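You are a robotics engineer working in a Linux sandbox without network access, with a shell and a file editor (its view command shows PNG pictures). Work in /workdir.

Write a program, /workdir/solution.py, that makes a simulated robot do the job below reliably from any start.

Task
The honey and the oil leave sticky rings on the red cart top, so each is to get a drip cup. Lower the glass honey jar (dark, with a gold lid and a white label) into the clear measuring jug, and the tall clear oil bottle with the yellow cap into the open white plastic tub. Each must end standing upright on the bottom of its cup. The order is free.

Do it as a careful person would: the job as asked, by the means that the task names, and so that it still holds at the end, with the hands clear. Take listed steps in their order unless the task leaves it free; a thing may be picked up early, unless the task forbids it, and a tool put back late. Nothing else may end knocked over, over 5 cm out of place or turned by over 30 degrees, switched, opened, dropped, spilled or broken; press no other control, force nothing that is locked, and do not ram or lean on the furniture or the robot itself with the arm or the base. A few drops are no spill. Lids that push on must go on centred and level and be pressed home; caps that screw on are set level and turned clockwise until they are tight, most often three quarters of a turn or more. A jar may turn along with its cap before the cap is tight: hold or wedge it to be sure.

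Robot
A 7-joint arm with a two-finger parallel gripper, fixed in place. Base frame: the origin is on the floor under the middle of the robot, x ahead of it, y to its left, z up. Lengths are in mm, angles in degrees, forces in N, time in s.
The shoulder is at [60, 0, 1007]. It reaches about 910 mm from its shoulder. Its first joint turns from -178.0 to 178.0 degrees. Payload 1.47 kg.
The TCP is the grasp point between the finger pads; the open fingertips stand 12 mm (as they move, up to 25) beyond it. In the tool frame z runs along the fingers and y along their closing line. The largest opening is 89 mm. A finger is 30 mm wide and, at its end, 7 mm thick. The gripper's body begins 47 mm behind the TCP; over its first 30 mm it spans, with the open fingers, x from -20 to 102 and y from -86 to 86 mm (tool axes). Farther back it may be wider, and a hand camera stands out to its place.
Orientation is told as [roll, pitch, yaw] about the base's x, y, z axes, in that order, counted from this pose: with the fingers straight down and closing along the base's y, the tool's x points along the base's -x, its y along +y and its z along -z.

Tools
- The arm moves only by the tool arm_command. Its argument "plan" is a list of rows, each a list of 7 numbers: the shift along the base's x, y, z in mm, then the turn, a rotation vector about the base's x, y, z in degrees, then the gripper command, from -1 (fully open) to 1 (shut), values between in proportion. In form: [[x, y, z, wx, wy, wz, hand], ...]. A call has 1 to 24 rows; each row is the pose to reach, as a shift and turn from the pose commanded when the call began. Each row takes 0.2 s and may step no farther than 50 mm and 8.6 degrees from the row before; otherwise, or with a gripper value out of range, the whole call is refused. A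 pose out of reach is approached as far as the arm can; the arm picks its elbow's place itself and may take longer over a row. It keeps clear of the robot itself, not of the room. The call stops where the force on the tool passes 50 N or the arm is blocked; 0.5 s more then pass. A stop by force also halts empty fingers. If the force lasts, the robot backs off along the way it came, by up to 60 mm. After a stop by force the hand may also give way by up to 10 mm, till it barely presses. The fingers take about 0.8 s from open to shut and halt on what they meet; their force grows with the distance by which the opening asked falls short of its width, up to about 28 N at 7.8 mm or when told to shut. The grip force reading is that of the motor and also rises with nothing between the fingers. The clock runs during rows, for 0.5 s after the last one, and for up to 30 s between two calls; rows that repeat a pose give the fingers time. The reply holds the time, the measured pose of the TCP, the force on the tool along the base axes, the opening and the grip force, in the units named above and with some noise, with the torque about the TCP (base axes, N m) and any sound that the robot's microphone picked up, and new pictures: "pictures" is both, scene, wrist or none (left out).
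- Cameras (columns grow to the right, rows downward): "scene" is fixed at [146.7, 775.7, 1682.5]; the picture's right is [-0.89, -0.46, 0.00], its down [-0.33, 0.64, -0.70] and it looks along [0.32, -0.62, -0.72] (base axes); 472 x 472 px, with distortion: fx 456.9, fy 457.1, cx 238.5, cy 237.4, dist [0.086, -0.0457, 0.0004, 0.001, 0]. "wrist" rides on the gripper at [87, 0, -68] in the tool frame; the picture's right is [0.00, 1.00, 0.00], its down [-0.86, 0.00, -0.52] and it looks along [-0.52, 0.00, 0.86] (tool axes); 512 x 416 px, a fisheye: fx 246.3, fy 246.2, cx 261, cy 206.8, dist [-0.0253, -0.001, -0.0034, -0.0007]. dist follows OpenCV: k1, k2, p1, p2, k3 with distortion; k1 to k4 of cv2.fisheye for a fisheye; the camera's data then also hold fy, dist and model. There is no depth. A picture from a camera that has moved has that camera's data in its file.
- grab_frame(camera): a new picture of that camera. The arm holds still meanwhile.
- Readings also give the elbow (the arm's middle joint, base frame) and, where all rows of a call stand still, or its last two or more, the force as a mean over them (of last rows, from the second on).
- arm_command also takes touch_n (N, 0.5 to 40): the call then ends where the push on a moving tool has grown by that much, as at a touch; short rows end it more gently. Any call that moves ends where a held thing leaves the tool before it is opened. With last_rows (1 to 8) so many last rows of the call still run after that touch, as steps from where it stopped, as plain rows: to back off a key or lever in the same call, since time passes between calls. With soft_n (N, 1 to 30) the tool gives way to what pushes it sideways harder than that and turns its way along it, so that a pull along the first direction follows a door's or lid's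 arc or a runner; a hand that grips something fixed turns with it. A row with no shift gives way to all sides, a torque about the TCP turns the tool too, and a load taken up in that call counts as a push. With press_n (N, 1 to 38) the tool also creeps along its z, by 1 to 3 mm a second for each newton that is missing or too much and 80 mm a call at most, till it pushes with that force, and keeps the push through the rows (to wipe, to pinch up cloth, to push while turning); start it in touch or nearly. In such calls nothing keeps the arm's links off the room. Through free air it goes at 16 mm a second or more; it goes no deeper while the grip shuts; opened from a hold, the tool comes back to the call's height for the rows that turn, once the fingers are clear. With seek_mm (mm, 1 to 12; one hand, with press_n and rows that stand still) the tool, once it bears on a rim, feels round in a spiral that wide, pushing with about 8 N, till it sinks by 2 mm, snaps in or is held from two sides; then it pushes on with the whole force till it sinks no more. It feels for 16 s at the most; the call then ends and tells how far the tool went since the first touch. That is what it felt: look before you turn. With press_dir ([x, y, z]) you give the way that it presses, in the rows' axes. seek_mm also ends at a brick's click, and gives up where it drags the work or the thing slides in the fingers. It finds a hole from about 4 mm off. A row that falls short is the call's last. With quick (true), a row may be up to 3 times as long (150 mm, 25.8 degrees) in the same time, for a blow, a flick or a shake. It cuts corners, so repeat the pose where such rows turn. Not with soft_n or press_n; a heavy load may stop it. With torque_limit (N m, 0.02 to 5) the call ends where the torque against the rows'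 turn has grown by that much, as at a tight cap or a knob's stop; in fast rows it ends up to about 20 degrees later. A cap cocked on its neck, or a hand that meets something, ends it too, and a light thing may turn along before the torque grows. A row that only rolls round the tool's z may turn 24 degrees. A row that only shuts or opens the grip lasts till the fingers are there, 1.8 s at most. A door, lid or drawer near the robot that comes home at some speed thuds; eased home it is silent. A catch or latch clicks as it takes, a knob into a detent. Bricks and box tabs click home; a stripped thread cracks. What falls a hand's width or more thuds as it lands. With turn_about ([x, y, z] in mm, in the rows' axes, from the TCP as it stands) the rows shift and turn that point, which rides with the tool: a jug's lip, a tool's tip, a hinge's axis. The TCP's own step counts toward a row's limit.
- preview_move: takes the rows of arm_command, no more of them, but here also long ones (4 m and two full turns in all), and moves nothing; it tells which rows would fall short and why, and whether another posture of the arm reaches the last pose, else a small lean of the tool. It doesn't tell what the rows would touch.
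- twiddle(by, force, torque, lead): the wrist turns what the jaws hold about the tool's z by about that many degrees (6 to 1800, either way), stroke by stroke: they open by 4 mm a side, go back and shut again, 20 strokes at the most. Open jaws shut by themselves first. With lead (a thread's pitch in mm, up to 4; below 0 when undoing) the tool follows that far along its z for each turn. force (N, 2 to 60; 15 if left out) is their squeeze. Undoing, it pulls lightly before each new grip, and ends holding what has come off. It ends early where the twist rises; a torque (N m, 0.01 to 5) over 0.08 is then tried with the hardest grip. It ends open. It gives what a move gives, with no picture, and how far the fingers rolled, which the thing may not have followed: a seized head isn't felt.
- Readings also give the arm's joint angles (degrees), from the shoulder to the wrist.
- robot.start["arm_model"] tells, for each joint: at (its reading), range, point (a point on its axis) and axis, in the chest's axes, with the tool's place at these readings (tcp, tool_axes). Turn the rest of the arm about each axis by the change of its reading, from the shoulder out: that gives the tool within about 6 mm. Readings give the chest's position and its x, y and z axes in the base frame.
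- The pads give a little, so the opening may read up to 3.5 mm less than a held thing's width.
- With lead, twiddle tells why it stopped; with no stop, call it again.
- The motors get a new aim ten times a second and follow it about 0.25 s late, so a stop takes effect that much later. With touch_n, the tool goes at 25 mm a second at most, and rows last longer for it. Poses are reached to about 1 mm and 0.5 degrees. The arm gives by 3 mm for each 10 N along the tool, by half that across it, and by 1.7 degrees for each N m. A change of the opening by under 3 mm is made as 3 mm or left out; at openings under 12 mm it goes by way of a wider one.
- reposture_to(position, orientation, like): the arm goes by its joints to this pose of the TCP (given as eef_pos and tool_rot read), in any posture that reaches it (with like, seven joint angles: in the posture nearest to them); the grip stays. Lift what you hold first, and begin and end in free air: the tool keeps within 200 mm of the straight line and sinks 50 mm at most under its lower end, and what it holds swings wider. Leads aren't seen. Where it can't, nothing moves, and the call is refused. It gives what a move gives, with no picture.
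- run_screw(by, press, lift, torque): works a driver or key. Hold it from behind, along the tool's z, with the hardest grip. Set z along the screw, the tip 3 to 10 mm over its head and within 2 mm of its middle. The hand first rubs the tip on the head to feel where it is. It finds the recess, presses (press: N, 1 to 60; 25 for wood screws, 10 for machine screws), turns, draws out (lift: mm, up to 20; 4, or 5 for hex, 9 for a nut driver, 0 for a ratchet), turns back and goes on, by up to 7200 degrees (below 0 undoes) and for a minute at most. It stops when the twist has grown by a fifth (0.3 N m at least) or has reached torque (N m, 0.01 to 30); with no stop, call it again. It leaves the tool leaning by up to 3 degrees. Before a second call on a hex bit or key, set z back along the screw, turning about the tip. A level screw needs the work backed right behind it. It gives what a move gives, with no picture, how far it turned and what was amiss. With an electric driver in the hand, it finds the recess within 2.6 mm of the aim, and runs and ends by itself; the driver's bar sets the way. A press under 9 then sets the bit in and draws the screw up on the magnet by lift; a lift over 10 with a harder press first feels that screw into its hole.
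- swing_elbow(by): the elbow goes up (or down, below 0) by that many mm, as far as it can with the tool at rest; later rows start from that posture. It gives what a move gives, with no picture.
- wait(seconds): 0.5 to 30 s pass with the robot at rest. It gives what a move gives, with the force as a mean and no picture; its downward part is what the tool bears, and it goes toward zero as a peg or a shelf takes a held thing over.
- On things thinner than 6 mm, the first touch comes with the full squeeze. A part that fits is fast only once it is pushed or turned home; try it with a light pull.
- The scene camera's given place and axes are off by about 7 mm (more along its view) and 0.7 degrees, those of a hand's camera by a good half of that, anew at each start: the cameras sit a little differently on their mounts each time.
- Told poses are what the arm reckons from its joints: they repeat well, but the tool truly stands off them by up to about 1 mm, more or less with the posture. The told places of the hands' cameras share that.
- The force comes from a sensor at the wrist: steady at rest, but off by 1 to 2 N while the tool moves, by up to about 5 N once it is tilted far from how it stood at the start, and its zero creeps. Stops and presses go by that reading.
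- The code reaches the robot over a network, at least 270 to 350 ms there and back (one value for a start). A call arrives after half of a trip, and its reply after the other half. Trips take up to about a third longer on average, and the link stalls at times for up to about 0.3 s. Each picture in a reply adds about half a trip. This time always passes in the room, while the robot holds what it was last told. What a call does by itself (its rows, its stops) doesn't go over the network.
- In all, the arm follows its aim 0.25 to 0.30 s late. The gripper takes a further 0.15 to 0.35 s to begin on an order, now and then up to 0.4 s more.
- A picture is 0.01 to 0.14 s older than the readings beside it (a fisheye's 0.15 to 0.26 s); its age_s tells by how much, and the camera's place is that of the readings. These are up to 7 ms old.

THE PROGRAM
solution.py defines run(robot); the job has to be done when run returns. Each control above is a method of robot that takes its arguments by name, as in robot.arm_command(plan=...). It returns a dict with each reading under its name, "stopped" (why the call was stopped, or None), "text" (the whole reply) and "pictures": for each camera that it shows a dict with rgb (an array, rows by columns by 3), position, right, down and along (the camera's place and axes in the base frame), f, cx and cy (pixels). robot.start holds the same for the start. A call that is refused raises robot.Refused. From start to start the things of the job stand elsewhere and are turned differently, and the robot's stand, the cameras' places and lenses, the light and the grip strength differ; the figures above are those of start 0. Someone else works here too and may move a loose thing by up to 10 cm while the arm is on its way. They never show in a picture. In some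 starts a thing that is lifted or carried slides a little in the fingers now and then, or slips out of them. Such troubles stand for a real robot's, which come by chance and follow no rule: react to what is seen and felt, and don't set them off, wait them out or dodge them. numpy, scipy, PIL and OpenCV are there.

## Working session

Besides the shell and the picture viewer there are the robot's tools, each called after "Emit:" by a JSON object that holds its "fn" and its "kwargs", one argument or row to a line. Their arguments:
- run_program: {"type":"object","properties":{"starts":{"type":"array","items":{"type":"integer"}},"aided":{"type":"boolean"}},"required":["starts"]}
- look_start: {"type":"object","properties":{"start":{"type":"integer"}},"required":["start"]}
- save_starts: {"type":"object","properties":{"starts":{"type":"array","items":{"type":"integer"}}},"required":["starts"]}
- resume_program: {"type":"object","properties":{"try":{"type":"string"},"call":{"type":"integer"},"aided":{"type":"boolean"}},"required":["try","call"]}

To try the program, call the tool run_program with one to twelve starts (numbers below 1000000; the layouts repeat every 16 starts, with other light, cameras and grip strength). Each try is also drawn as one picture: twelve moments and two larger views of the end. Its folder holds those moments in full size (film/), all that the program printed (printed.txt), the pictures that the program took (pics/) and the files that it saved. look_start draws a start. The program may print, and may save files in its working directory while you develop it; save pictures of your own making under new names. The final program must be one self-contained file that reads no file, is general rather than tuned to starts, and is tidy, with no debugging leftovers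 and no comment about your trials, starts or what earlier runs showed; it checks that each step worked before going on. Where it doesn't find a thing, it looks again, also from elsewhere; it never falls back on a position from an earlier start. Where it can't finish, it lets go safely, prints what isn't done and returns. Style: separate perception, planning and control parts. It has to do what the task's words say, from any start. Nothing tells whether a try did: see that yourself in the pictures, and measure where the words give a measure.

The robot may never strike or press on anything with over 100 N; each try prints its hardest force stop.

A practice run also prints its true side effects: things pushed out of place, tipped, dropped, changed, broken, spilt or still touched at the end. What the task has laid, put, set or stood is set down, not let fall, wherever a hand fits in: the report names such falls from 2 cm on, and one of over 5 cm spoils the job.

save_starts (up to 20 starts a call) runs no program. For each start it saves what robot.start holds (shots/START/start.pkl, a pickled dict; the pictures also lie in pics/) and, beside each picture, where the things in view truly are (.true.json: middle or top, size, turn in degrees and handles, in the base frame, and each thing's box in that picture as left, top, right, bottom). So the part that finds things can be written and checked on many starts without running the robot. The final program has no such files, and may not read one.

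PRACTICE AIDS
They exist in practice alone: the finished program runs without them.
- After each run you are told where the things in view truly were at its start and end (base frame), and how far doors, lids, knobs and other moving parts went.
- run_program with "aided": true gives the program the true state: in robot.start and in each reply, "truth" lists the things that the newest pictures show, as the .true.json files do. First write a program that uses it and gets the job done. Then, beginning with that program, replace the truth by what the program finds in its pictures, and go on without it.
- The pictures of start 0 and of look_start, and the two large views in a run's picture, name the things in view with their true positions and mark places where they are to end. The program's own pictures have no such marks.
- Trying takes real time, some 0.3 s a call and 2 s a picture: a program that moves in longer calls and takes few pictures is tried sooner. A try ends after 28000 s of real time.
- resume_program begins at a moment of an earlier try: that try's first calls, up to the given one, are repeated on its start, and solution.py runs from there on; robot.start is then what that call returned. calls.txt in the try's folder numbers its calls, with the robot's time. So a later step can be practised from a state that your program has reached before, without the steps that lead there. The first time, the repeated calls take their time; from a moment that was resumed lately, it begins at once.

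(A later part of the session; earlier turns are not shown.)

```bash
cd /workdir; for s in 321 324; do echo $s; grep -B7 -A12 "PRINT Starting" runs/038_start$s/trace.txt | grep "#\|PRINT\|>>" | grep -v grab | sed -E 's/ t=[0-9.]+//; s/q=\[[^]]*\] ez=[0-9]*//' | cut -c1-130 | head -14; done; echo; grep -h -B3 "<< lower" runs/038_start32[23]/trace.txt | sed -E 's/ t=[0-9.]+//; s/q=\[[^]]*\] ez=[0-9]*//' | cut -c1-110;  grep -h "best_track.*honey jar 962" runs/03[368]_start*/trace.txt | grep -o "z=[0-9.]*" | sort | tr '\n' ' '; grep -h "best_track.*bottle 1133" runs/03[368]_start*/trace.txt | grep -o "z=[0-9.]*" | sort | tr '\n' ' '
```

```text
321
   #44 wait n=0 p=[516.1, 7.9, 925.7] F=[-0.3, 0.0, 0.3] gap=88.8  
   #45 arm_command n=3 p=[516.3, 7.8, 925.8] F=[-0.3, 0.3, 0.6] gap=68.8  
   #46 arm_command n=6 p=[515.9, 7.1, 943.4] F=[-0.3, 0.1, -4.5] gap=68.8  
   #47 wait n=0 p=[515.9, 7.1, 943.3] F=[-0.5, 0.3, -4.8] gap=68.8  
   #48 arm_command n=1 p=[515.9, 7.0, 944.0] F=[-0.5, 0.3, -4.4] gap=68.8  
   #49 arm_command n=14 p=[600.0, -121.5, 947.4] F=[-1.9, 3.2, 8.1] gap=58.0  
PRINT Starting afresh with the honey jar: the honey jar is not in the fingers as it should be.
>> recover 
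   #50 wait n=0 p=[600.0, -121.5, 947.4] F=[-2.1, 2.9, 8.4] gap=58.0  
   #51 wait n=0 p=[600.0, -121.6, 947.4] F=[-1.9, 2.7, 8.3] gap=58.0  
>> let_go 
   #52 arm_command n=3 p=[600.1, -121.6, 947.4] F=[-0.2, 0.3, 0.5] gap=88.8  
   #53 arm_command n=9 p=[568.3, -183.0, 1008.8] F=[0.1, 0.5, 0.6] gap=88.8  
   #54 arm_command n=2 p=[569.9, -181.2, 1013.4] F=[0.0, 0.6, 0.2] gap=88.8  
324
   #42 wait n=0 p=[751.0, -77.7, 925.7] F=[-0.5, -0.1, 0.1] gap=88.8  
   #43 arm_command n=3 p=[750.9, -77.5, 925.8] F=[-0.3, -0.2, 0.2] gap=69.1  
   #44 arm_command n=6 p=[750.4, -76.8, 943.0] F=[-0.8, 0.3, -5.2] gap=69.1  
   #45 wait n=0 p=[750.5, -76.7, 942.9] F=[-0.8, 0.0, -5.1] gap=69.1  
   #46 arm_command n=1 p=[750.2, -77.4, 944.0] F=[-0.8, -0.2, -4.9] gap=69.1  
   #47 arm_command n=18 p=[561.4, -24.6, 949.3] F=[4.3, -1.6, 10.2] gap=61.7  
   #48 arm_command n=2 p=[560.1, -24.7, 949.5] F=[5.5, -1.7, 20.2] gap=61.7  
PRINT Starting afresh with the honey jar: the arm fell short of its goal.
>> recover 
   #49 wait n=0 p=[559.9, -24.8, 949.4] F=[4.9, -1.5, 20.0] gap=61.7  
   #50 wait n=0 p=[559.8, -24.7, 949.4] F=[4.8, -1.6, 20.2] gap=61.7  
>> let_go 
   #51 arm_command n=3 p=[559.8, -25.7, 951.6] F=[-0.5, -0.4, -0.1] gap=88.8  
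   #52 arm_command n=9 p=[521.0, -73.5, 999.8] F=[-0.6, -0.4, -0.4] gap=88.8  

>> lower 
   #48 arm_command n=22 p=[596.6, -119.7, 928.1] F=[0.7, -0.2, -2.2] gap=67.3  stopped in row 16: the force on
   #49 arm_command n=9 p=[596.2, -119.4, 928.1] F=[0.8, 0.1, -1.5] gap=67.3  stopped in row 3: the force on th
<< lower -> True 
--
   #88 arm_command n=3 p=[423.4, 86.5, 997.7] F=[0.6, -0.2, -4.8] gap=58.7  
   #89 arm_command n=24 p=[423.6, 86.1, 972.9] F=[0.2, -0.4, -2.8] gap=58.7  stopped in row 24: the force on t
   #90 arm_command n=11 p=[422.7, 86.4, 973.1] F=[0.5, -0.3, -2.4] gap=58.7  stopped in row 4: the force on th
<< lower -> True 
--
   #128 arm_command n=24 p=[200.1, 259.0, 1063.0] F=[-1.2, 0.4, -9.1] gap=76.7  
   #129 arm_command n=24 p=[199.1, 259.8, 1040.7] F=[-1.8, 0.9, -7.6] gap=76.7  stopped in row 23: the force o
   #130 arm_command n=14 p=[198.9, 260.0, 1040.7] F=[-1.6, 0.6, -7.7] gap=76.7  stopped in row 4: the force on
<< lower -> True 
--
>> lower 
   #49 arm_command n=22 p=[598.6, -62.8, 925.3] F=[-0.2, -0.4, -3.7] gap=69.5  stopped in row 17: the force on
   #50 arm_command n=8 p=[597.6, -63.4, 925.2] F=[-0.5, -0.4, -3.4] gap=69.5  stopped in row 3: the force on t
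<< lower -> True 
--
   #93 arm_command n=3 p=[443.0, 159.1, 997.2] F=[0.0, -0.2, -5.2] gap=58.7  
   #94 arm_command n=24 p=[443.5, 158.6, 972.7] F=[-0.1, 0.1, -3.3] gap=58.7  stopped in row 22: the force on 
   #95 arm_command n=11 p=[443.1, 158.3, 972.9] F=[0.0, 0.1, -4.2] gap=58.7  stopped in row 4: the force on th
<< lower -> True 
--
   #133 arm_command n=24 p=[293.5, 328.8, 1063.4] F=[0.0, -0.3, -9.4] gap=75.2  
   #134 arm_command n=24 p=[293.8, 327.8, 1036.6] F=[0.1, 0.1, -7.7] gap=75.2  stopped in row 24: the force on
   #135 arm_command n=11 p=[293.3, 328.7, 1036.5] F=[0.1, -0.4, -7.2] gap=75.2  stopped in row 4: the force on
<< lower -> True 
z=958.8 z=960.1 z=960.4 z=960.6 z=961.3 z=961.6 z=961.7 z=961.7 z=961.8 z=961.8 z=961.8 z=961.8 z=961.9 z=962.0 z=962.2 z=962.2 z=962.2 z=962.5 z=962.5 z=962.7 z=962.9 z=963.0 z=963.3 z=963.5 z=1132.7 z=1133.0 z=1133.4 z=1133.4 z=1133.4 z=1133.5 z=1133.6 z=1133.6 z=1133.6 z=1133.7 z=1133.8 z=1133.8 z=1133.9 z=1133.9 z=1133.9 z=1134.0 z=1134.0 z=1134.1 z=1134.3 z=1134.5 z=1134.6 z=1134.7 z=1135.1 z=1135.3 
```

View /workdir/runs/038_start322/film.png

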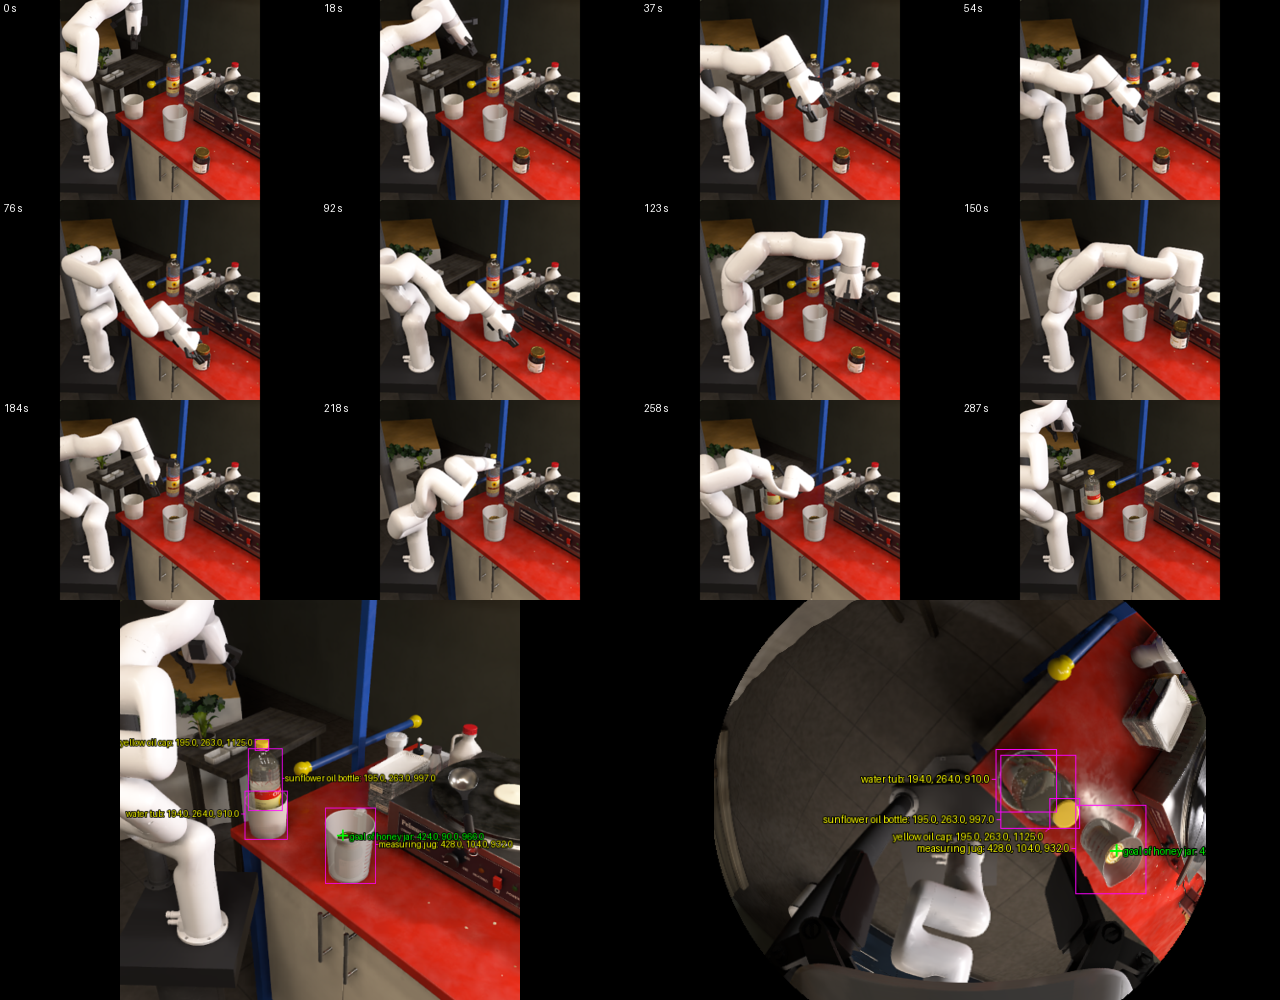

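```bash
cd /workdir; ls; cat dev/build.sh; wc -l dev/p?.py; cat dev/p0.py
```

```text
__pycache__
dev
pics
runs
shots
solution.py
start0
w
#!/bin/bash
cd /workdir/dev
cat p0.py p1.py p2.py p3.py > clean.py
if [ "$1" = final ]; then cp clean.py ../solution.py; else cat clean.py dbg.py > ../solution.py; fi
python -m py_compile ../solution.py && wc -l ../solution.py
  139 dev/p0.py
  396 dev/p1.py
  332 dev/p2.py
  454 dev/p3.py
 1321 total
"""Stand the honey jar in the measuring jug and the oil bottle in the white tub.

Lengths are in mm, angles in degrees and forces in N; places are in the base frame.
"""
import itertools
from dataclasses import dataclass, replace

import cv2
import numpy as np
from scipy import ndimage, optimize
from scipy.spatial.transform import Rotation

# ======================================================================================
# The things, the robot and some geometry
# ======================================================================================

CART_TOP = 860.0
SHOULDER = np.array([60.0, 0.0, 1007.0])
FINGERS_DOWN = np.diag([-1.0, 1.0, -1.0])
FULL_GAP = 89.0
UP = np.array([0.0, 0.0, 1.0])


@dataclass(frozen=True)
class Kind:
    """A round thing that stands upright and is recognised by its top: a rim or a lid."""
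    name: str
    height: float
    top_radius: float
    body_radius: float
    yellowness: tuple           # the range of View.yellow within its top
    outlines: tuple             # layers of a View that outline its top, and how far down its side each does
    weight: float = 0.0         # 0 for a cup, which is never lifted


JAR = Kind('honey jar', 98.5, 29.4, 35.0, (0.12, 0.52), (('gold', 2.0), ('yellow', 14.0)), weight=5.0)
BOTTLE = Kind('oil bottle', 269.0, 17.6, 41.0, (0.42, 1.0), (('yellow', 15.0),), weight=9.5)
JUG = Kind('measuring jug', 145.0, 61.2, 61.0, (-0.2, 0.2), (('light', 0.0),))
TUB = Kind('white tub', 100.0, 59.1, 59.0, (-0.2, 0.25), (('light', 0.0),))
CUP_OF = {JAR: JUG, BOTTLE: TUB}
CUP_FLOOR = 4.0
SPOUT_LENGTH, SPOUT_HALF_ANGLE, HANDLE_LENGTH = 12.0, 30.0, 43.0


class Trouble(Exception):
    """A step did not work."""


class NotFound(Trouble):
    """A thing is nowhere to be seen upright on the cart."""


def turn(axis, angle):
    return Rotation.from_euler(axis, angle, degrees=True).as_matrix()


def wrap(angle):
    return (angle + 180.0) % 360.0 - 180.0


def unit(angle):
    """Level unit vectors that point along these angles."""
    angle = np.radians(angle)
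    return np.stack([np.cos(angle), np.sin(angle), np.zeros_like(angle)], -1)


def at_height(place, z):
    xy = np.asarray(place, float)[..., :2]
    return np.concatenate([xy, np.broadcast_to(z, xy.shape[:-1])[..., None]], -1)


def apart(a, b):
    """The level distance between places."""
    return np.linalg.norm(np.asarray(a)[..., :2] - np.asarray(b)[..., :2], axis=-1)


def azimuth(place):
    place = np.asarray(place)
    return np.degrees(np.arctan2(place[..., 1] - SHOULDER[1], place[..., 0] - SHOULDER[0]))


def polar(angle, distance, z):
    """The place at this azimuth and distance from the shoulder's axis."""
    return at_height(SHOULDER + distance * unit(angle), z)


def square_grid(centre, half, step):
    ticks = np.arange(-half, half + step / 2, step)
    return np.stack(np.meshgrid(centre[0] + ticks, centre[1] + ticks, indexing='ij'), -1)


def level_rings(centre, z, inner, outer):
    """Points on level rings, by direction and radius."""
    return at_height(centre, z) + unit(np.arange(0.0, 360.0, 10.0))[:, None] * np.linspace(inner, outer, 6)[:, None]


@dataclass(frozen=True, eq=False)
class Pose:
    """The TCP's place and the tool's axes, as columns."""
    at: np.ndarray
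    axes: np.ndarray

    @staticmethod
    def of(at, swivel=0.0, lean=0.0):
        """Fingers down and leaning toward the camera's side, which faces outward at no swivel."""
        axes = turn('z', azimuth(at) + swivel) @ turn('y', -lean) @ turn('z', 180.0) @ FINGERS_DOWN
        return Pose(np.asarray(at, float), axes)

    @property
    def heading(self):
        return np.degrees(np.arctan2(self.axes[1, 0], self.axes[0, 0]))

    @property
    def swivel(self):
        return wrap(self.heading - azimuth(self.at))

    @property
    def lean(self):
        return np.degrees(np.arcsin(self.axes[2, 0]))

    def shifted(self, by):
        return Pose(self.at + by, self.axes)

    def backed(self, distance, steeper=0.0):
        """Drawn back along the fingers, or along a line that many degrees steeper."""
        return self.shifted(self.axes @ turn('y', -steeper) @ [0.0, 0.0, -distance])

    def raised_to(self, z):
        return Pose(at_height(self.at, z), self.axes)

    def to_base(self, points):
        return self.at + np.asarray(points) @ self.axes.T

    def to_tool(self, points):
        return (np.asarray(points) - self.at) @ self.axes

    def turn_to(self, other):
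        return Rotation.from_matrix(other.axes @ self.axes.T).as_rotvec(degrees=True)
```

```bash
cd /workdir; cat dev/p3.py
```

```text
# ======================================================================================
# Control
# ======================================================================================

class Arm:
    """Moves and readings. A move that does not end as asked raises Trouble."""
    ROW_TIME, MOST_ROWS, MOST_SAG = 0.2, 24, 25.0

    def __init__(self, robot):
        self.robot, self.reading, self.grip = robot, robot.start, -1.0

    @property
    def pose(self):
        axes = Rotation.from_euler('xyz', self.reading['tool_rot'], degrees=True).as_matrix() @ FINGERS_DOWN
        return Pose(np.array(self.reading['eef_pos'], float), axes)

    @property
    def gap(self):
        return self.reading['finger_gap']

    def picture(self, camera):
        return self.robot.grab_frame(camera=camera)['pictures'][camera]

    def send(self, rows, **options):
        try:
            self.reading = self.robot.arm_command(plan=[[*map(float, row), self.grip] for row in rows], **options)
        except self.robot.Refused as refusal:
            raise Trouble(f'a move was refused: {refusal}') from refusal
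        return self.reading['stopped']

    def follow(self, poses, **options):
        """Go through these poses, a row each, as far as the arm can; tells whether a touch ended the move."""
        for first in range(0, len(poses), self.MOST_ROWS):
            start, part = self.pose, poses[first:first + self.MOST_ROWS]
            stop = self.send([[*(pose.at - start.at), *start.turn_to(pose)] for pose in part], **options)
            if stop and 'as much as was asked' in stop:
                return True
            if stop:
                raise Trouble(f'the arm {stop}')
            if not self.is_at(part[-1]):
                break
        return False

    def is_at(self, goal):
        return np.linalg.norm(self.pose.at - goal.at) < 5.0 and np.linalg.norm(self.pose.turn_to(goal)) < 3.0

    def move_toward(self, goal, speed=140.0, curved=False):
        """A move through free air that starts and ends gently, and leaves the elbow up."""
        start = self.pose
        coarse = [between(start, goal, share, curved) for share in np.linspace(0.0, 1.0, 9)]
        length = sum(np.linalg.norm(b.at - a.at) for a, b in zip(coarse, coarse[1:]))
        swing = sum(np.linalg.norm(a.turn_to(b)) for a, b in zip(coarse, coarse[1:]))
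        count = int(max(length / (speed * self.ROW_TIME), swing / 5.0)) + 2
        shares = 0.5 - 0.5 * np.cos(np.pi * np.arange(1, count + 1) / count)
        self.follow([between(start, goal, share, curved) for share in shares])
        sag = elbow_sag(np.array(self.reading['elbow']), self.pose)
        if sag > self.MOST_SAG:
            self.raise_elbow(sag)

    def move(self, goal, speed=140.0):
        for _ in range(2):
            self.move_toward(goal, speed)
            if self.is_at(goal):
                return
        raise Trouble('the arm fell short of its goal')

    def raise_elbow(self, by):
        try:
            self.reading = self.robot.swing_elbow(by=float(by))
        except self.robot.Refused as refusal:
            print(f'The elbow stays where it is: {refusal}')

    def feel(self, goal, force, step=5.0):
        """Go straight and slowly toward a goal; tells whether a touch ended the move."""
        for _ in range(2):
            start = self.pose
            count = int(np.linalg.norm(goal.at - start.at) / step) + 1
            if self.follow([between(start, goal, (k + 1) / count) for k in range(count)], touch_n=force):
                return True
            if self.is_at(goal):
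                return False
        raise Trouble('the arm fell short of its goal')

    def creep(self, goal):
        """Go straight and slowly to a goal; nothing should be in the way before it."""
        if self.feel(goal, 5.0) and not self.is_at(goal):
            raise Trouble('the hand met something on its way')

    def set_fingers(self, gap):
        self.grip = 1.0 - 2.0 * gap / FULL_GAP
        self.send([[0.0] * 6] * 3)

    def rest(self, seconds):
        self.reading = self.robot.wait(seconds=seconds)

    def upward_force(self):
        self.rest(0.5)
        return self.reading['ft_force'][2]

    def unfold(self):
        """From any start, come to a posture with the elbow up and the camera facing outward."""
        start = self.pose
        home, roll = rest_pose(start), -self.reading['joint angles'][6]
        poses = [Pose(start.at + share * (home.at - start.at), start.axes) for share in np.linspace(0.1, 1.0, 10)]
        poses += [Pose(home.at, start.axes @ turn('z', share * roll))
                  for share in np.linspace(0.0, 1.0, int(abs(roll) / 8.0) + 2)[1:]]
        self.follow(poses)
        self.untwist()

    def is_twisted(self):
        """Whether the upper arm or the forearm has rolled so far that the elbow can't stay up or the hand turn."""
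        joints = self.reading['joint angles']
        return abs(joints[2]) > 85.0 or abs(joints[4]) > 110.0

    def untwist(self):
        """Draw back into free air, and there bring the joints to their plainest posture."""
        self.move_toward(rest_pose(self.pose), curved=True)
        for distance in (290.0, 400.0, 350.0, 460.0):
            goal = rest_pose(self.pose, distance)
            orientation = Rotation.from_matrix(goal.axes @ FINGERS_DOWN).as_euler('xyz', degrees=True)
            plainest = [float(azimuth(goal.at)), -35.0, 0.0, 100.0, 0.0, 100.0, 0.0]
            try:
                self.reading = self.robot.reposture_to(position=goal.at.tolist(), orientation=orientation.tolist(),
                                                       like=plainest)
                return
            except self.robot.Refused:
                continue
        self.raise_elbow(150.0)


class Job:
    """Looks, plans, moves and checks, and starts a thing's transfer afresh when a step fails."""
    MOST_STEPS = 24

    def __init__(self, robot):
        self.arm, self.scene = Arm(robot), Scene()
        self.start_views = [View(picture) for picture in robot.start['pictures'].values()]
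        self.grasp = None       # the grasp under way, from the hand's approach until it is clear again
        self.gripping = False
        self.empty_force = 0.0

    # ---- looking ----

    def look(self):
        pose = self.arm.pose
        return self.scene.add_view(self.arm.picture('wrist'), pose, self.arm.gap,
                                   self.grasp.held_points(pose) if self.gripping else None)

    def look_from(self, poses):
        """Take pictures from a line of poses, beginning at its nearer end."""
        if apart(poses[-1].at, self.arm.pose.at) < apart(poses[0].at, self.arm.pose.at):
            poses = poses[::-1]
        views = []
        for pose in poses:
            self.arm.move_toward(pose, curved=True)
            views.append(self.look())
        return views

    def survey(self, kinds):
        """Search the whole cart for these things, and again from elsewhere for those not found."""
        views = []
        for outer in (False, True, False):
            azimuths = cart_azimuths(self.start_views + self.scene.views)
            views += self.look_from(survey_poses((-120.0, 120.0) if azimuths is None else azimuths, outer))
            kinds = [kind for kind in kinds if not self.scene.find(kind, views)]
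            if not kinds:
                break

    def spot(self, kind):
        """Look from above where a thing should stand, and near by; tells whether it is seen."""
        scene, place = self.scene, self.scene.place(kind)
        if place is None:
            return False
        views = self.look_from(overhead_poses(kind, place))
        confirmed = [scene.confirm(kind, view) for view in views]
        if sum(confirmed) >= 2 and confirmed[-1]:
            return True
        views = views[1:] + self.look_from(overhead_poses(kind, place, 50.0)[::2])
        return scene.find(kind, views, place, 170.0)

    def search(self, kind):
        """Find a thing that is not where it was."""
        for _ in range(2):
            self.scene.expect(kind, None)
            self.survey([kind])
            if self.spot(kind):
                return
        raise NotFound(f'the {kind.name} was not found')

    def locate(self, kind):
        if not self.spot(kind):
            self.search(kind)

    def spot_lying_jar(self):
        """The place and direction of the jar, if it has fallen over near where it should stand."""
        place = self.scene.place(JAR)
        lying = None if place is None else find_lying_jar(self.scene.views[-5:], place, 220.0)
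        return lying and find_lying_jar(self.look_from(overhead_poses(JAR, lying[0], 70.0)), lying[0], 60.0)

    def still_there(self, kind):
        if not self.scene.confirm(kind, self.look()):
            raise Trouble(f'the {kind.name} is no longer where it was')
        return self.scene.place(kind)

    def sight_jug(self, over_jug):
        """With the jar in hand, make sure where the jug stands."""
        views = []
        for pose in jug_viewpoints(over_jug):
            self.arm.move_toward(pose, 90.0)
            self.check_hold()
            views.append(self.look())
            if self.scene.confirm(JUG, views[-1]):
                return
        if not self.scene.find(JUG, views, self.scene.place(JUG), 150.0):
            raise Trouble(f'the {JUG.name} is no longer where it was')

    def stands_in_cup(self, kind):
        """Whether the pictures show the thing upright on the bottom of its cup."""
        scene, cup = self.scene, CUP_OF[kind]
        place, top = scene.place(kind), CART_TOP + CUP_FLOOR + kind.height
        views = self.look_from(overhead_poses(kind, place, 130.0))
        thing = best_track(views, kind, top, place, 140.0, on_cart=False)
        scene.expect(kind, thing and thing.place())
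        if thing is None:
            return False
        if not any([scene.confirm(cup, view) for view in views]):
            self.locate(cup)
        middle = thing.crossing()
        return apart(scene.place(cup), middle) < cup.top_radius - kind.body_radius and abs(middle[2] - top) < 8.0

    # ---- handling ----

    def check_hold(self):
        if abs(self.arm.gap - self.grasp.width) > 4.5:
            raise Trouble(f'the {self.grasp.kind.name} is not in the fingers as it should be')

    def load(self):
        """The share of the gripped thing's weight that the hand bears."""
        return (self.empty_force - self.arm.upward_force()) / self.grasp.kind.weight

    def carry(self, goal, speed=90.0):
        self.arm.move(goal, speed)
        self.check_hold()

    def hoist(self, goal):
        """Lift the held thing slowly, and stop to check on it if it snags or slides."""
        kind = self.grasp.kind
        for _ in range(4):
            if not 0.5 < self.load() < 1.5:
                raise Trouble(f'the {kind.name} does not hang freely in the hand')
            disturbed = self.arm.feel(goal, 0.6 * kind.weight)
            self.check_hold()
            if not disturbed:
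                return
        raise Trouble(f'the {kind.name} does not come up smoothly')

    def approach(self, grasp):
        """Bring the open hand to the entry of a grasp."""
        arm = self.arm
        arm.move(grasp.above_entry)
        arm.set_fingers(grasp.opening)
        self.grasp = grasp
        if arm.pose.at[2] > grasp.entry.at[2] + 5.0:
            arm.creep(grasp.entry)

    def grip_and_lift(self):
        arm, grasp = self.arm, self.grasp
        self.empty_force = arm.upward_force()
        self.gripping = True
        arm.set_fingers(0.0)
        self.check_hold()
        arm.move_toward(grasp.pose.shifted(FETCH_LIFT * UP), 20.0)
        self.hoist(grasp.lifted)

    def pick(self, grasp):
        """Close in on a standing thing, looking again at each stage, and lift it."""
        kind = grasp.kind
        self.approach(grasp)
        for distance in (0.4 * grasp.standoff, 0.0):
            self.grasp = grasp = grasp.moved_to(self.still_there(kind))
            self.arm.creep(grasp.pose.backed(distance, grasp.steeper))
        if kind == JAR and apart(self.still_there(kind), grasp.place) > 7.0:    # the bottle's cap is seen edge-on
            raise Trouble(f'the {kind.name} is not between the fingers')
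        self.grip_and_lift()

    def comes_to_rest(self, goal, force, step):
        """Lower the held thing toward a goal; tells whether it meets something on the way.

        A slide in the fingers feels like a touch too, but only a touch comes again at the same height.
        """
        touched_at = np.inf
        while self.arm.feel(goal, force, step):
            self.check_hold()
            if self.arm.pose.at[2] > touched_at - 4.0:
                return True
            touched_at = self.arm.pose.at[2]
        return False

    def lower(self):
        """Lower the held thing until it touches down; tells whether it came all the way down."""
        start, grasp = self.arm.pose, self.grasp
        level = grasp.pose.at[2]
        landing = start.raised_to(level + CUP_FLOOR + grasp.slack + 10.0)
        if start.at[2] > landing.at[2] + 3.0 and self.comes_to_rest(landing, 3.0, 5.0):
            return False
        if not self.comes_to_rest(start.raised_to(level - 8.0), 0.6 * grasp.kind.weight, 1.2):
            raise Trouble(f'the {grasp.kind.name} found nothing to stand on')
        return True

    def let_go(self):
        """Open the fingers, and take the hand back the way it came and up into free air."""
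        arm, grasp = self.arm, self.grasp
        if self.gripping:
            self.scene.expect(grasp.kind, arm.pose.to_base(grasp.foot)[:2])
            arm.set_fingers(grasp.release)
            self.gripping = False
        share = (grasp.entry.at[2] - arm.pose.at[2]) / (grasp.entry.at[2] - grasp.pose.at[2])
        if share > 0.05:
            arm.move(arm.pose.backed(share * grasp.standoff, grasp.steeper), 60.0)
        if arm.pose.at[2] < CLEAR_HEIGHT - 5.0:
            arm.move(arm.pose.raised_to(CLEAR_HEIGHT))
        arm.set_fingers(FULL_GAP)
        self.grasp = None

    def set_down(self, above):
        """Carry the held thing to this pose, and stand it on what is under it."""
        self.carry(above)
        if not self.lower():
            self.carry(above)
            raise Trouble(f'the {self.grasp.kind.name} met something on its way down')
        self.let_go()

    def recover(self):
        """Once all has come to rest, put back what the hand still bears, or set it down, and get clear."""
        arm = self.arm
        for put_back in (True, True, False):
            try:
                grasp = self.grasp
                arm.rest(1.5)
                if self.gripping and self.load() > 0.5:
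                    if put_back and grasp.lift == CARRY_LIFT and apart(arm.pose.at, grasp.pose.at) > 10.0:
                        arm.move(arm.pose.raised_to(max(arm.pose.at[2], grasp.lifted.at[2])), 60.0)
                        arm.move(grasp.lifted, 90.0)
                    self.lower()
                if grasp:
                    self.let_go()
                return
            except Trouble as trouble:
                print(f'While getting clear: {trouble}.')
        arm.set_fingers(self.grasp.release)
        raise Trouble('the hand could not get clear')

    # ---- the two transfers ----

    def room_round(self, kind):
        scene = self.scene
        places = {other: scene.place(other) for other in (kind, *scene.current)}
        return Room(scene.clutter(), places, scene.spout() if JUG in places else None, kind)

    def right_jar(self, place, direction):
        """Stand the fallen jar up again at an open spot, or lay it there so that it can be."""
        self.scene.expect(JAR, place)
        plan = plan_righting(self.room_round(JAR), place, direction)
        if plan is None:
            raise Trouble(f'there is no room to stand the fallen {JAR.name} up')
        take, leave = plan
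        self.approach(take)
        self.arm.creep(take.pose)
        self.grip_and_lift()
        self.grasp = leave
        self.set_down(leave.lifted)

    def move_jar(self):
        """Put the jar into the jug or, if it can't be lifted where it stands, fetch it to an open spot."""
        scene, room = self.scene, self.room_round(JAR)
        jar, jug, spout = scene.place(JAR), scene.place(JUG), scene.spout()
        grasp, free = plan_lid_grasp(room, jar, jug, spout)
        if free < ENOUGH_ROOM:
            fetch, places, fetch_free = plan_fetch(room, jar, jug, spout)
            if fetch_free > max(free + 5.0, 0.0):
                self.pick(fetch)
                for place in places:
                    self.carry(self.grasp.pose_over(place, FETCH_LIFT), 60.0)
                self.set_down(self.arm.pose)
                return
        if free < 0.0:
            raise Trouble(f'there is no room to take the {JAR.name}')

        def over_jug():
            target, swivel = jug_target(scene.place(JUG), scene.spout())
            return self.grasp.pose_over(target, CARRY_LIFT, swivel)

        self.pick(grasp)
        self.sight_jug(over_jug())
        self.set_down(over_jug())

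    def move_bottle(self):
        room = self.room_round(BOTTLE)
        grasp, free = plan_bottle_grasp(room, self.scene.place(BOTTLE))
        in_tub, free_in_tub = plan_bottle_grasp(room, self.scene.place(TUB))
        if min(free, free_in_tub) < -UNSEEN_ROOM:
            raise Trouble(f'there is no room to take the {BOTTLE.name} to the {TUB.name}')
        self.pick(grasp)
        self.set_down(self.grasp.pose_over(in_tub.place, CARRY_LIFT, in_tub.pose.swivel))

    def advance(self, kind):
        """Take the next step toward having a thing in its cup; tells whether it stands there."""
        if self.arm.is_twisted():
            self.arm.untwist()
        if self.scene.at_cup(kind):
            return self.stands_in_cup(kind)
        if not self.spot(kind):
            lying = kind == JAR and self.spot_lying_jar()
            if lying:
                self.right_jar(*lying)
                return False
            self.search(kind)
        self.locate(CUP_OF[kind])
        if not self.scene.at_cup(kind):
            {JAR: self.move_jar, BOTTLE: self.move_bottle}[kind]()
        return False

    def stand_in_cup(self, kind):
        for _ in range(self.MOST_STEPS):
            try:
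                if self.advance(kind):
                    return True
            except NotFound as trouble:
                print(f'Leaving the {kind.name}: {trouble}.')
                break
            except Trouble as trouble:
                print(f'Starting afresh with the {kind.name}: {trouble}.')
                self.recover()
        return False

    def run(self):
        done = set()
        try:
            self.arm.unfold()
            self.survey([TUB, JUG, BOTTLE, JAR])
            for kind in CUP_OF:
                if self.stand_in_cup(kind):
                    done.add(kind)
            self.arm.move_toward(rest_pose(self.arm.pose), curved=True)
        except Trouble as trouble:
            print(f'Giving up: {trouble}.')
        for kind, cup in CUP_OF.items():
            print(f'The {kind.name} stands in the {cup.name}.' if kind in done else
                  f'Not done: the {kind.name} does not stand in the {cup.name}.')


def run(robot):
    Job(robot).run()
```

```bash
cd /workdir; cat dev/p1.py
```

```text
# ======================================================================================
# Perception
# ======================================================================================

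class View:
    """One picture, its colour layers and the camera that took it."""

    def __init__(self, picture, mount_error=None):
        self.lens = {key: picture[key] for key in ('f', 'fy', 'cx', 'cy', 'dist', 'model')}
        self.told_at = np.array(picture['position'], float)
        self.told_axes = np.array([picture['right'], picture['down'], picture['along']], float).T
        self.mount_error = np.zeros(6) if mount_error is None else mount_error
        rgb = cv2.GaussianBlur(np.asarray(picture['rgb'], np.float32), (0, 0), 0.6)
        r, g, b = cv2.split(rgb)
        level = rgb.max(2) + 15.0
        self.glow = r - np.maximum(g, b)
        self.red = self.glow / level
        self.yellow = (np.minimum(r, g) - b) / level
        self.gold = 0.5 * np.log(np.maximum(2.0 * g - 1.5 * b, 0.0) + 25.0)
        self.light = np.log(g + 20.0)
        self.bare_top = cv2.erode(np.float32(self.red > 0.4), cv2.getStructuringElement(cv2.MORPH_ELLIPSE, (7, 7)))
        self.usable = np.ones(g.shape, np.float32)
        if self.lens['model'] == 'fisheye':
            rows, columns = np.indices(g.shape)
            self.usable[np.hypot(columns - self.lens['cx'], rows - self.lens['cy']) > 1.03 * self.lens['f']] = 0.0

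    def camera(self, error=None):
        """The camera's place and axes, corrected by its mount's error: a shift and a turn."""
        error = self.mount_error if error is None else error
        twist = Rotation.from_rotvec(error[3:], degrees=True).as_matrix()
        return self.told_at + self.told_axes @ error[:3], self.told_axes @ twist

    def pixels(self, points):
        at, axes = self.camera()
        x, y, z = np.moveaxis((np.asarray(points, float) - at) @ axes, -1, 0)
        k = self.lens['dist']
        if self.lens['model'] == 'fisheye':
            off_axis = np.hypot(x, y) + 1e-9
            angle = np.minimum(np.arctan2(off_axis, z), 1.5)
            scale = angle * np.polyval([k[3], k[2], k[1], k[0], 1.0], angle ** 2) / off_axis
        else:
            z = np.maximum(z, 1.0)
            scale = np.polyval([k[4], k[1], k[0], 1.0], np.minimum((x * x + y * y) / z ** 2, 1.0)) / z
        return np.stack([self.lens['f'] * scale * x + self.lens['cx'],
                         self.lens['fy'] * scale * y + self.lens['cy']], -1)

    def pixel_size(self, point):
        return np.linalg.norm(self.camera()[0] - point) / self.lens['f']

    def sample(self, points, *layers):
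        """Whether the picture shows each of a table of points, and the layers' values there."""
        pixels = self.pixels(points).astype(np.float32)
        seen = cv2.remap(self.usable, pixels, None, cv2.INTER_LINEAR) > 0.99
        return (seen, *(cv2.remap(layer, pixels, None, cv2.INTER_LINEAR, borderMode=cv2.BORDER_REPLICATE)
                        for layer in layers))

    def hide(self, points):
        """Ignore the part of the picture that the convex body of these points covers."""
        cv2.fillConvexPoly(self.usable, cv2.convexHull(np.round(self.pixels(points)).astype(np.int32)), 0.0)

    def hide_hand(self, pose, gap):
        finger = [(x * half, y, z) for x in np.linspace(-1.0, 1.0, 5)
                  for half, y, z in ((17, 0, 25), (17, 10, 25), (20, 0, -45), (22, 48, -45), (22, 26, -8))]
        for side in (-1, 1):
            self.hide(pose.to_base((np.array(finger) + [0, gap / 2, 0]) * [1, side, 1]))
        self.usable[int(0.87 * len(self.usable)):] = 0.0


def ring_kernel(inner, outer, step):
    """A ring's weights, which sum to 1, and the direction of each cell from its middle."""
    cells = square_grid((0.0, 0.0), np.ceil(outer / step) * step, step)
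    distance = np.linalg.norm(cells, axis=-1)
    ring = ((distance >= inner) & (distance <= outer)).astype(np.float32)
    return ring / ring.sum(), np.arctan2(cells[..., 1], cells[..., 0]).astype(np.float32)


def correlate(layer, kernel):
    return cv2.filter2D(layer.astype(np.float32), -1, kernel, borderType=cv2.BORDER_CONSTANT)


def top_scores(view, kind, top, grid):
    """How much each cell looks like the middle of a yellow lid, or of a cup's rim."""
    step = grid[1, 0, 0] - grid[0, 0, 0]
    seen, yellow, light = view.sample(at_height(grid, top), view.yellow, view.light)
    radius = kind.top_radius
    if kind.weight:
        yellow = np.clip((yellow - 0.08) / 0.15, 0.0, 1.0) * seen
        disc, _ = ring_kernel(0.0, 0.9 * radius, step)
        around, _ = ring_kernel(radius + 8.0, radius + 20.0, step)
        return correlate(yellow, disc) - correlate(yellow, around)
    dx, dy = np.gradient(light)
    slope = np.hypot(dx, dy) + 1e-6
    weight = ndimage.binary_erosion(seen) / (slope * (slope + 0.06))
    ring, direction = ring_kernel(radius - 5.0, radius + 2.0, step)
    score = (correlate(weight * (dx * dx - dy * dy), ring * np.cos(2 * direction))
             + correlate(weight * 2 * dx * dy, ring * np.sin(2 * direction)))
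    return 1.5 * score / np.maximum(correlate(seen, ring), 0.6)


@dataclass(eq=False)
class Sighting:
    """The ray from a camera to the middle of a thing's top, in the camera's axes."""
    view: View
    ray: np.ndarray
    top: float
    quality: float
    doubt: float

    def line(self, error=None):
        at, axes = self.view.camera(error)
        return at, axes @ self.ray / np.linalg.norm(self.ray)

    def place(self, error=None):
        at, along = self.line(error)
        return (at + along * (self.top - at[2]) / along[2])[:2]


def edge_slopes(view, kind, outline, top, centre, angles, radii):
    """How much the top's colour falls off outward per pixel, by angle and radius.

    On the camera's side the outline is the lower edge of the top's skirt.
    """
    layer, skirt = outline
    outward = unit(angles)
    toward_camera = outward[:, :2] @ (view.camera()[0][:2] - centre) > kind.top_radius
    levels = top - np.where(toward_camera, skirt, 0.0)
    points = at_height(centre, 0.0) + radii[:, None] * outward[:, None] + levels[:, None, None] * UP
    seen, values = view.sample(points, getattr(view, layer))
    cells_per_pixel = view.pixel_size(at_height(centre, top)) / (radii[1] - radii[0])
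    slopes = -ndimage.gaussian_filter1d(values, 0.6 * cells_per_pixel, axis=1, order=1, mode='nearest')
    return slopes * cells_per_pixel * seen, seen[:, len(radii) // 2]


def colour_fits(view, kind, top, centre):
    inner = 0.0 if kind.weight else 0.5 * kind.top_radius
    seen, red, yellow = view.sample(level_rings(centre, top, inner, 0.85 * kind.top_radius), view.red, view.yellow)
    return (seen.any() and kind.yellowness[0] < np.median(yellow[seen]) < kind.yellowness[1]
            and red[seen].mean() < 0.38)


def fit_outline(view, kind, outline, top, guess):
    angles = np.arange(0.0, 360.0, 4.0)
    design = np.column_stack([unit(angles)[:, :2], np.ones(len(angles))])
    centre = np.array(guess[:2], float)
    pixel = view.pixel_size(at_height(centre, top))
    tolerance = 0.4 + 0.4 * pixel
    for span in np.array([4.0, 2.5, 2.5]) + 2.0 * pixel:
        offsets = np.linspace(-span, span, 61)
        slopes, seen = edge_slopes(view, kind, outline, top, centre, angles, kind.top_radius + offsets)
        edge = offsets[slopes.argmax(1)]
        found = seen & (slopes.max(1) > 0.02) & (np.abs(edge) < 0.9 * span)
        if found.mean() < 0.35:
            return None
        fit = np.zeros(3)
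        for scale in (4.0, 2.0, 1.5, 1.0, 1.0):
            weights = found / (1.0 + ((edge - design @ fit) / (scale * tolerance)) ** 2)
            fit = np.linalg.lstsq(design * weights[:, None], edge * weights, rcond=None)[0]
        centre += fit[:2]
    on_circle = np.mean(found & (np.abs(edge - design @ fit) < 1.5 * tolerance))
    quality = on_circle / max(seen.mean(), 0.7)
    if quality < 0.48 or abs(fit[2]) > 3.0 or not colour_fits(view, kind, top, centre):
        return None
    at, axes = view.camera()
    ray = at_height(centre, top) - at
    slant = np.linalg.norm(ray) / abs(ray[2])
    return Sighting(view, ray @ axes, top, quality, (0.3 + 0.25 * pixel * slant ** 2) / on_circle ** 1.5)


def fit_top(view, kind, top, guess):
    """Fit the outline of a thing's top near a guess; None if the view shows no such outline."""
    fits = (fit_outline(view, kind, outline, top, guess) for outline in kind.outlines)
    return max(filter(None, fits), key=lambda sighting: sighting.quality, default=None)


def sight(view, kind, top, around, reach):
    """Everything within reach of a place that looks, in this view, like the top of this kind."""
    grid = square_grid(around, reach + kind.top_radius + 20.0, 3.0)
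    score = top_scores(view, kind, top, grid) * (apart(grid, around) <= reach)
    peaks = (score > 0.3) & (score == ndimage.maximum_filter(score, 9))
    sightings = []
    for guess in grid[peaks][np.argsort(-score[peaks])[:12]]:
        sighting = fit_top(view, kind, top, guess)
        if sighting and all(apart(sighting.place(), other.place()) > 10.0 for other in sightings):
            sightings.append(sighting)
    return sightings


def stands_on_cart(sighting, kind):
    foot = level_rings(sighting.place(), CART_TOP, kind.body_radius, kind.body_radius + 60.0)
    seen, red = sighting.view.sample(foot, sighting.view.red)
    return np.sum(seen & (red > 0.3)) > 0.15 * seen.sum()


class Track:
    """The sightings of one thing at one place."""

    def __init__(self, sightings):
        self.sightings = list(sightings)

    def place(self, error=None):
        return np.average([s.place(error) for s in self.sightings], axis=0,
                          weights=[s.doubt ** -2 for s in self.sightings])

    def misfits(self, error):
        place = self.place(error)
        return np.concatenate([(s.place(error) - place) / s.doubt for s in self.sightings])

    def crossing(self):
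        """The point nearest to all rays, which owes nothing to the height that the top should have."""
        lines = [(at, (np.eye(3) - np.outer(along, along)) / s.doubt ** 2)
                 for s in self.sightings for at, along in [s.line()]]
        return np.linalg.lstsq(sum(across for _, across in lines), sum(across @ at for at, across in lines),
                               rcond=None)[0]


def best_track(views, kind, top, around, reach, on_cart=True):
    """The place at which the views best agree to see this kind; None if no two do."""
    sightings = [s for view in views for s in sight(view, kind, top, around, reach)
                 if not on_cart or stands_on_cart(s, kind)]
    best, best_support = None, 0.09
    for seed in sightings:
        track = Track(s for s in sightings if apart(s.place(), seed.place()) < 6.0 + min(s.doubt + seed.doubt, 10.0))
        outline = level_rings(track.place(), top, 0.0, kind.top_radius)
        witnesses = sum(view.sample(outline)[0].mean() > 0.9 for view in views)
        support = (sum(s.quality ** 2 * np.exp(-0.1 * s.doubt) for s in track.sightings)
                   / (max(witnesses, len(track.sightings)) + 2.0))
        if len(track.sightings) >= 2 and support > best_support:
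            best, best_support = track, support
    return best


def spout_direction(track):
    """The direction in which the jug's rim bulges out to its spout."""
    angles = np.arange(0.0, 360.0, 2.0)
    offsets = np.arange(-4.0, 20.0, 0.5)
    beside = np.arange(-SPOUT_HALF_ANGLE, SPOUT_HALF_ANGLE + 1.0, 2.0)
    bulge = np.searchsorted(offsets, SPOUT_LENGTH * np.cos(np.radians(90.0 * beside / SPOUT_HALF_ANGLE)) ** 2 - 0.25)
    rows = (np.arange(len(angles))[:, None] + (beside / 2).astype(int)) % len(angles)
    score = np.zeros(len(angles))
    for s in track.sightings:
        slopes, _ = edge_slopes(s.view, JUG, JUG.outlines[0], s.top, s.place(), angles, JUG.top_radius + offsets)
        edges = ndimage.maximum_filter1d(np.clip(slopes, 0.0, 0.15), 3, axis=1)
        score += (edges[rows, bulge] - edges[rows, bulge[0]]).mean(1) / s.doubt
    return angles[score.argmax()]


def find_lying_jar(views, around, reach):
    """The middle of a jar that lies near a place, and the direction of its lid; None if none lies there.

    Seen on the level of its axis it is a patch of its own profile, duller than the top and golden at one end.
    """
    step = 2.5
    grid = square_grid(around, reach + 80.0, step)
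    count, dull, golden = np.zeros((3, *grid.shape[:2]))
    for view in views:
        seen, glow, yellow = view.sample(at_height(grid, CART_TOP + JAR.body_radius), view.glow, view.yellow)
        count += seen
        dull += seen * np.interp(glow / max(np.percentile(glow * seen, 95.0), 20.0), (0.3, 0.6), (1.0, 0.0))
        golden += seen * np.interp(yellow, (0.08, 0.23), (0.0, 1.0))
    dull, golden = dull / np.maximum(count, 1.0), golden / np.maximum(count, 1.0)
    cells = square_grid((0.0, 0.0), 80.0, step)
    best, best_score = None, 1.0
    for direction in np.arange(0.0, 360.0, 4.0):
        along, across, _ = np.moveaxis(at_height(cells, 0.0) @ turn('z', direction), -1, 0)
        radius = np.interp(along, (20.0, 32.0), (JAR.body_radius, JAR.top_radius))
        outside = np.maximum(np.abs(across) - radius, np.abs(along - 2.0) - 0.55 * JAR.height)
        inside, border = outside < 0.0, (outside > 4.0) & (outside < 14.0)
        lid, body = inside & (along > 40.0), inside & (along < 25.0)
        score = (correlate(dull, inside / inside.sum() - border / border.sum())
                 + 0.5 * correlate(golden, lid / lid.sum() - body / body.sum())) * (apart(grid, around) <= reach)
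        if score.max() > best_score:
            best, best_score = (grid.reshape(-1, 2)[score.argmax()], direction), score.max()
    return best


def cart_azimuths(views):
    """The range of azimuths in which these views show the red top within the arm's reach."""
    grid = square_grid(SHOULDER, 800.0, 10.0)
    red = np.any([seen & (bare > 0.9) for view in views
                  for seen, bare in [view.sample(at_height(grid, CART_TOP), view.bare_top)]], axis=0)
    red = ndimage.binary_opening(red, iterations=2) & (apart(grid, SHOULDER) < 760.0)
    return np.percentile(azimuth(grid[red]), [2.0, 99.0]) if red.sum() > 100 else None


class Clutter:
    """The room over the cart that no picture shows to be empty.

    A ray that ends on the red top has passed through air. What no such ray crosses counts as
    solid up to the height of the cooking gear, and so does all that lies under its low parts.
    """
    STEP, LOW, GEAR_TOP = 10.0, 1015.0, 1085.0

    def __init__(self, views):
        self.grid = square_grid(SHOULDER, 1000.0, self.STEP)
        self.levels = np.arange(CART_TOP + 15.0, 1200.0, self.STEP)
        votes = sum(self.red_behind(view, CART_TOP)[1] for view in views)
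        sure = ndimage.binary_opening(votes >= 2, iterations=2)
        self.bare = ndimage.binary_closing((votes >= 1) & ndimage.binary_dilation(sure, iterations=5))
        if not sure.any():
            raise Trouble('the cart top is not in the pictures')
        self.middle = self.grid[sure].mean(0)
        cart = np.zeros(sure.shape, np.uint8)
        cv2.fillConvexPoly(cart, cv2.convexHull(cv2.findNonZero(sure.astype(np.uint8))), 1)
        self.from_edge = ndimage.distance_transform_edt(cart) * self.STEP
        inland = cv2.erode(cart, np.ones((5, 5)))
        covered = ~ndimage.binary_dilation(self.bare, iterations=3)
        self.solid = np.zeros((*cart.shape, len(self.levels)), bool)
        for k, z in enumerate(self.levels[self.levels <= self.GEAR_TOP]):
            blocked, empty = np.any([self.red_behind(view, z, inland) for view in views], axis=0)
            self.solid[..., k] = (cart > 0) & ~empty & (blocked | covered)
        low = self.levels <= self.LOW
        self.solid[..., low] = np.logical_or.accumulate(self.solid[..., low][..., ::-1], axis=-1)[..., ::-1]

    def red_behind(self, view, z, cart=None):
        """The cells at this height whose rays should end on the cart, and those that end on red."""
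        seen, bare = view.sample(at_height(self.grid, z), view.bare_top)
        red = seen & (bare > 0.9)
        if cart is not None:
            at, _ = view.camera()
            ends = at[:2] + (self.grid - at[:2]) * (at[2] - CART_TOP) / max(at[2] - z, 1.0)
            cells = ((ends - self.grid[0, 0]) / self.STEP)[..., ::-1].astype(np.float32)
            seen &= cv2.remap(cart, cells, None, cv2.INTER_NEAREST) > 0
        return seen, red


class Scene:
    """Where the things stand. All sightings together also calibrate the hand camera's mount."""
    MOUNT_DOUBT = np.array([3.0, 3.0, 4.0, 0.35, 0.35, 0.35])

    def __init__(self):
        self.mount_error = np.zeros(6)
        self.views, self.tracks = [], []
        self.current = {}       # the track of each thing that has been seen where it now stands
        self.expected = {}      # where the hand has left the things not seen since

    def place(self, kind):
        return self.current[kind].place() if kind in self.current else self.expected.get(kind)

    def expect(self, kind, place):
        """Drop what was seen of a thing: it should now be at this place, or anywhere if that is None."""
        self.current.pop(kind, None)
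        self.expected[kind] = place

    def at_cup(self, kind):
        place, cup = self.place(kind), self.place(CUP_OF[kind])
        return place is not None and cup is not None and apart(place, cup) < CUP_OF[kind].top_radius

    def clutter(self):
        """The clutter by the latest high views; from lower down, steel walls mirror the red top."""
        return Clutter([view for view in self.views if view.told_at[2] > 1230.0][-24:])

    def spout(self):
        return spout_direction(self.current[JUG])

    def add_view(self, picture, pose, gap, held_points=None):
        view = View(picture, self.mount_error)
        view.hide_hand(pose, gap)
        if held_points is not None:
            view.hide(held_points)
        self.views.append(view)
        return view

    def calibrate(self):
        def misfits(error):
            return np.concatenate([error / self.MOUNT_DOUBT] + [track.misfits(error) for track in self.tracks])
        self.mount_error[:] = optimize.least_squares(misfits, self.mount_error, loss='soft_l1', max_nfev=12).x

    def adopt(self, kind, track):
        self.current[kind] = track
        self.tracks.append(track)
        self.calibrate()

    def find(self, kind, views, around=SHOULDER, reach=880.0):
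        """Look for a thing on the cart afresh."""
        track = best_track(views, kind, CART_TOP + kind.height, around, reach)
        if track:
            self.adopt(kind, track)
        return track is not None

    def confirm(self, kind, view):
        """Whether the view shows the thing about where it was; if so, its place is refined."""
        if kind not in self.current:
            return False
        track = self.current[kind]
        top, place = track.sightings[0].top, track.place()
        sightings = [s for s in (fit_top(view, kind, top, place), *sight(view, kind, top, place, 12.0)) if s]
        if not sightings:
            return False
        sighting = min(sightings, key=lambda s: s.doubt)
        track.sightings.append(sighting)
        self.calibrate()
        if apart(sighting.place(), track.place()) > 2.0 + 2.0 * sighting.doubt:
            self.adopt(kind, Track([track.sightings.pop()]))
        return True
```

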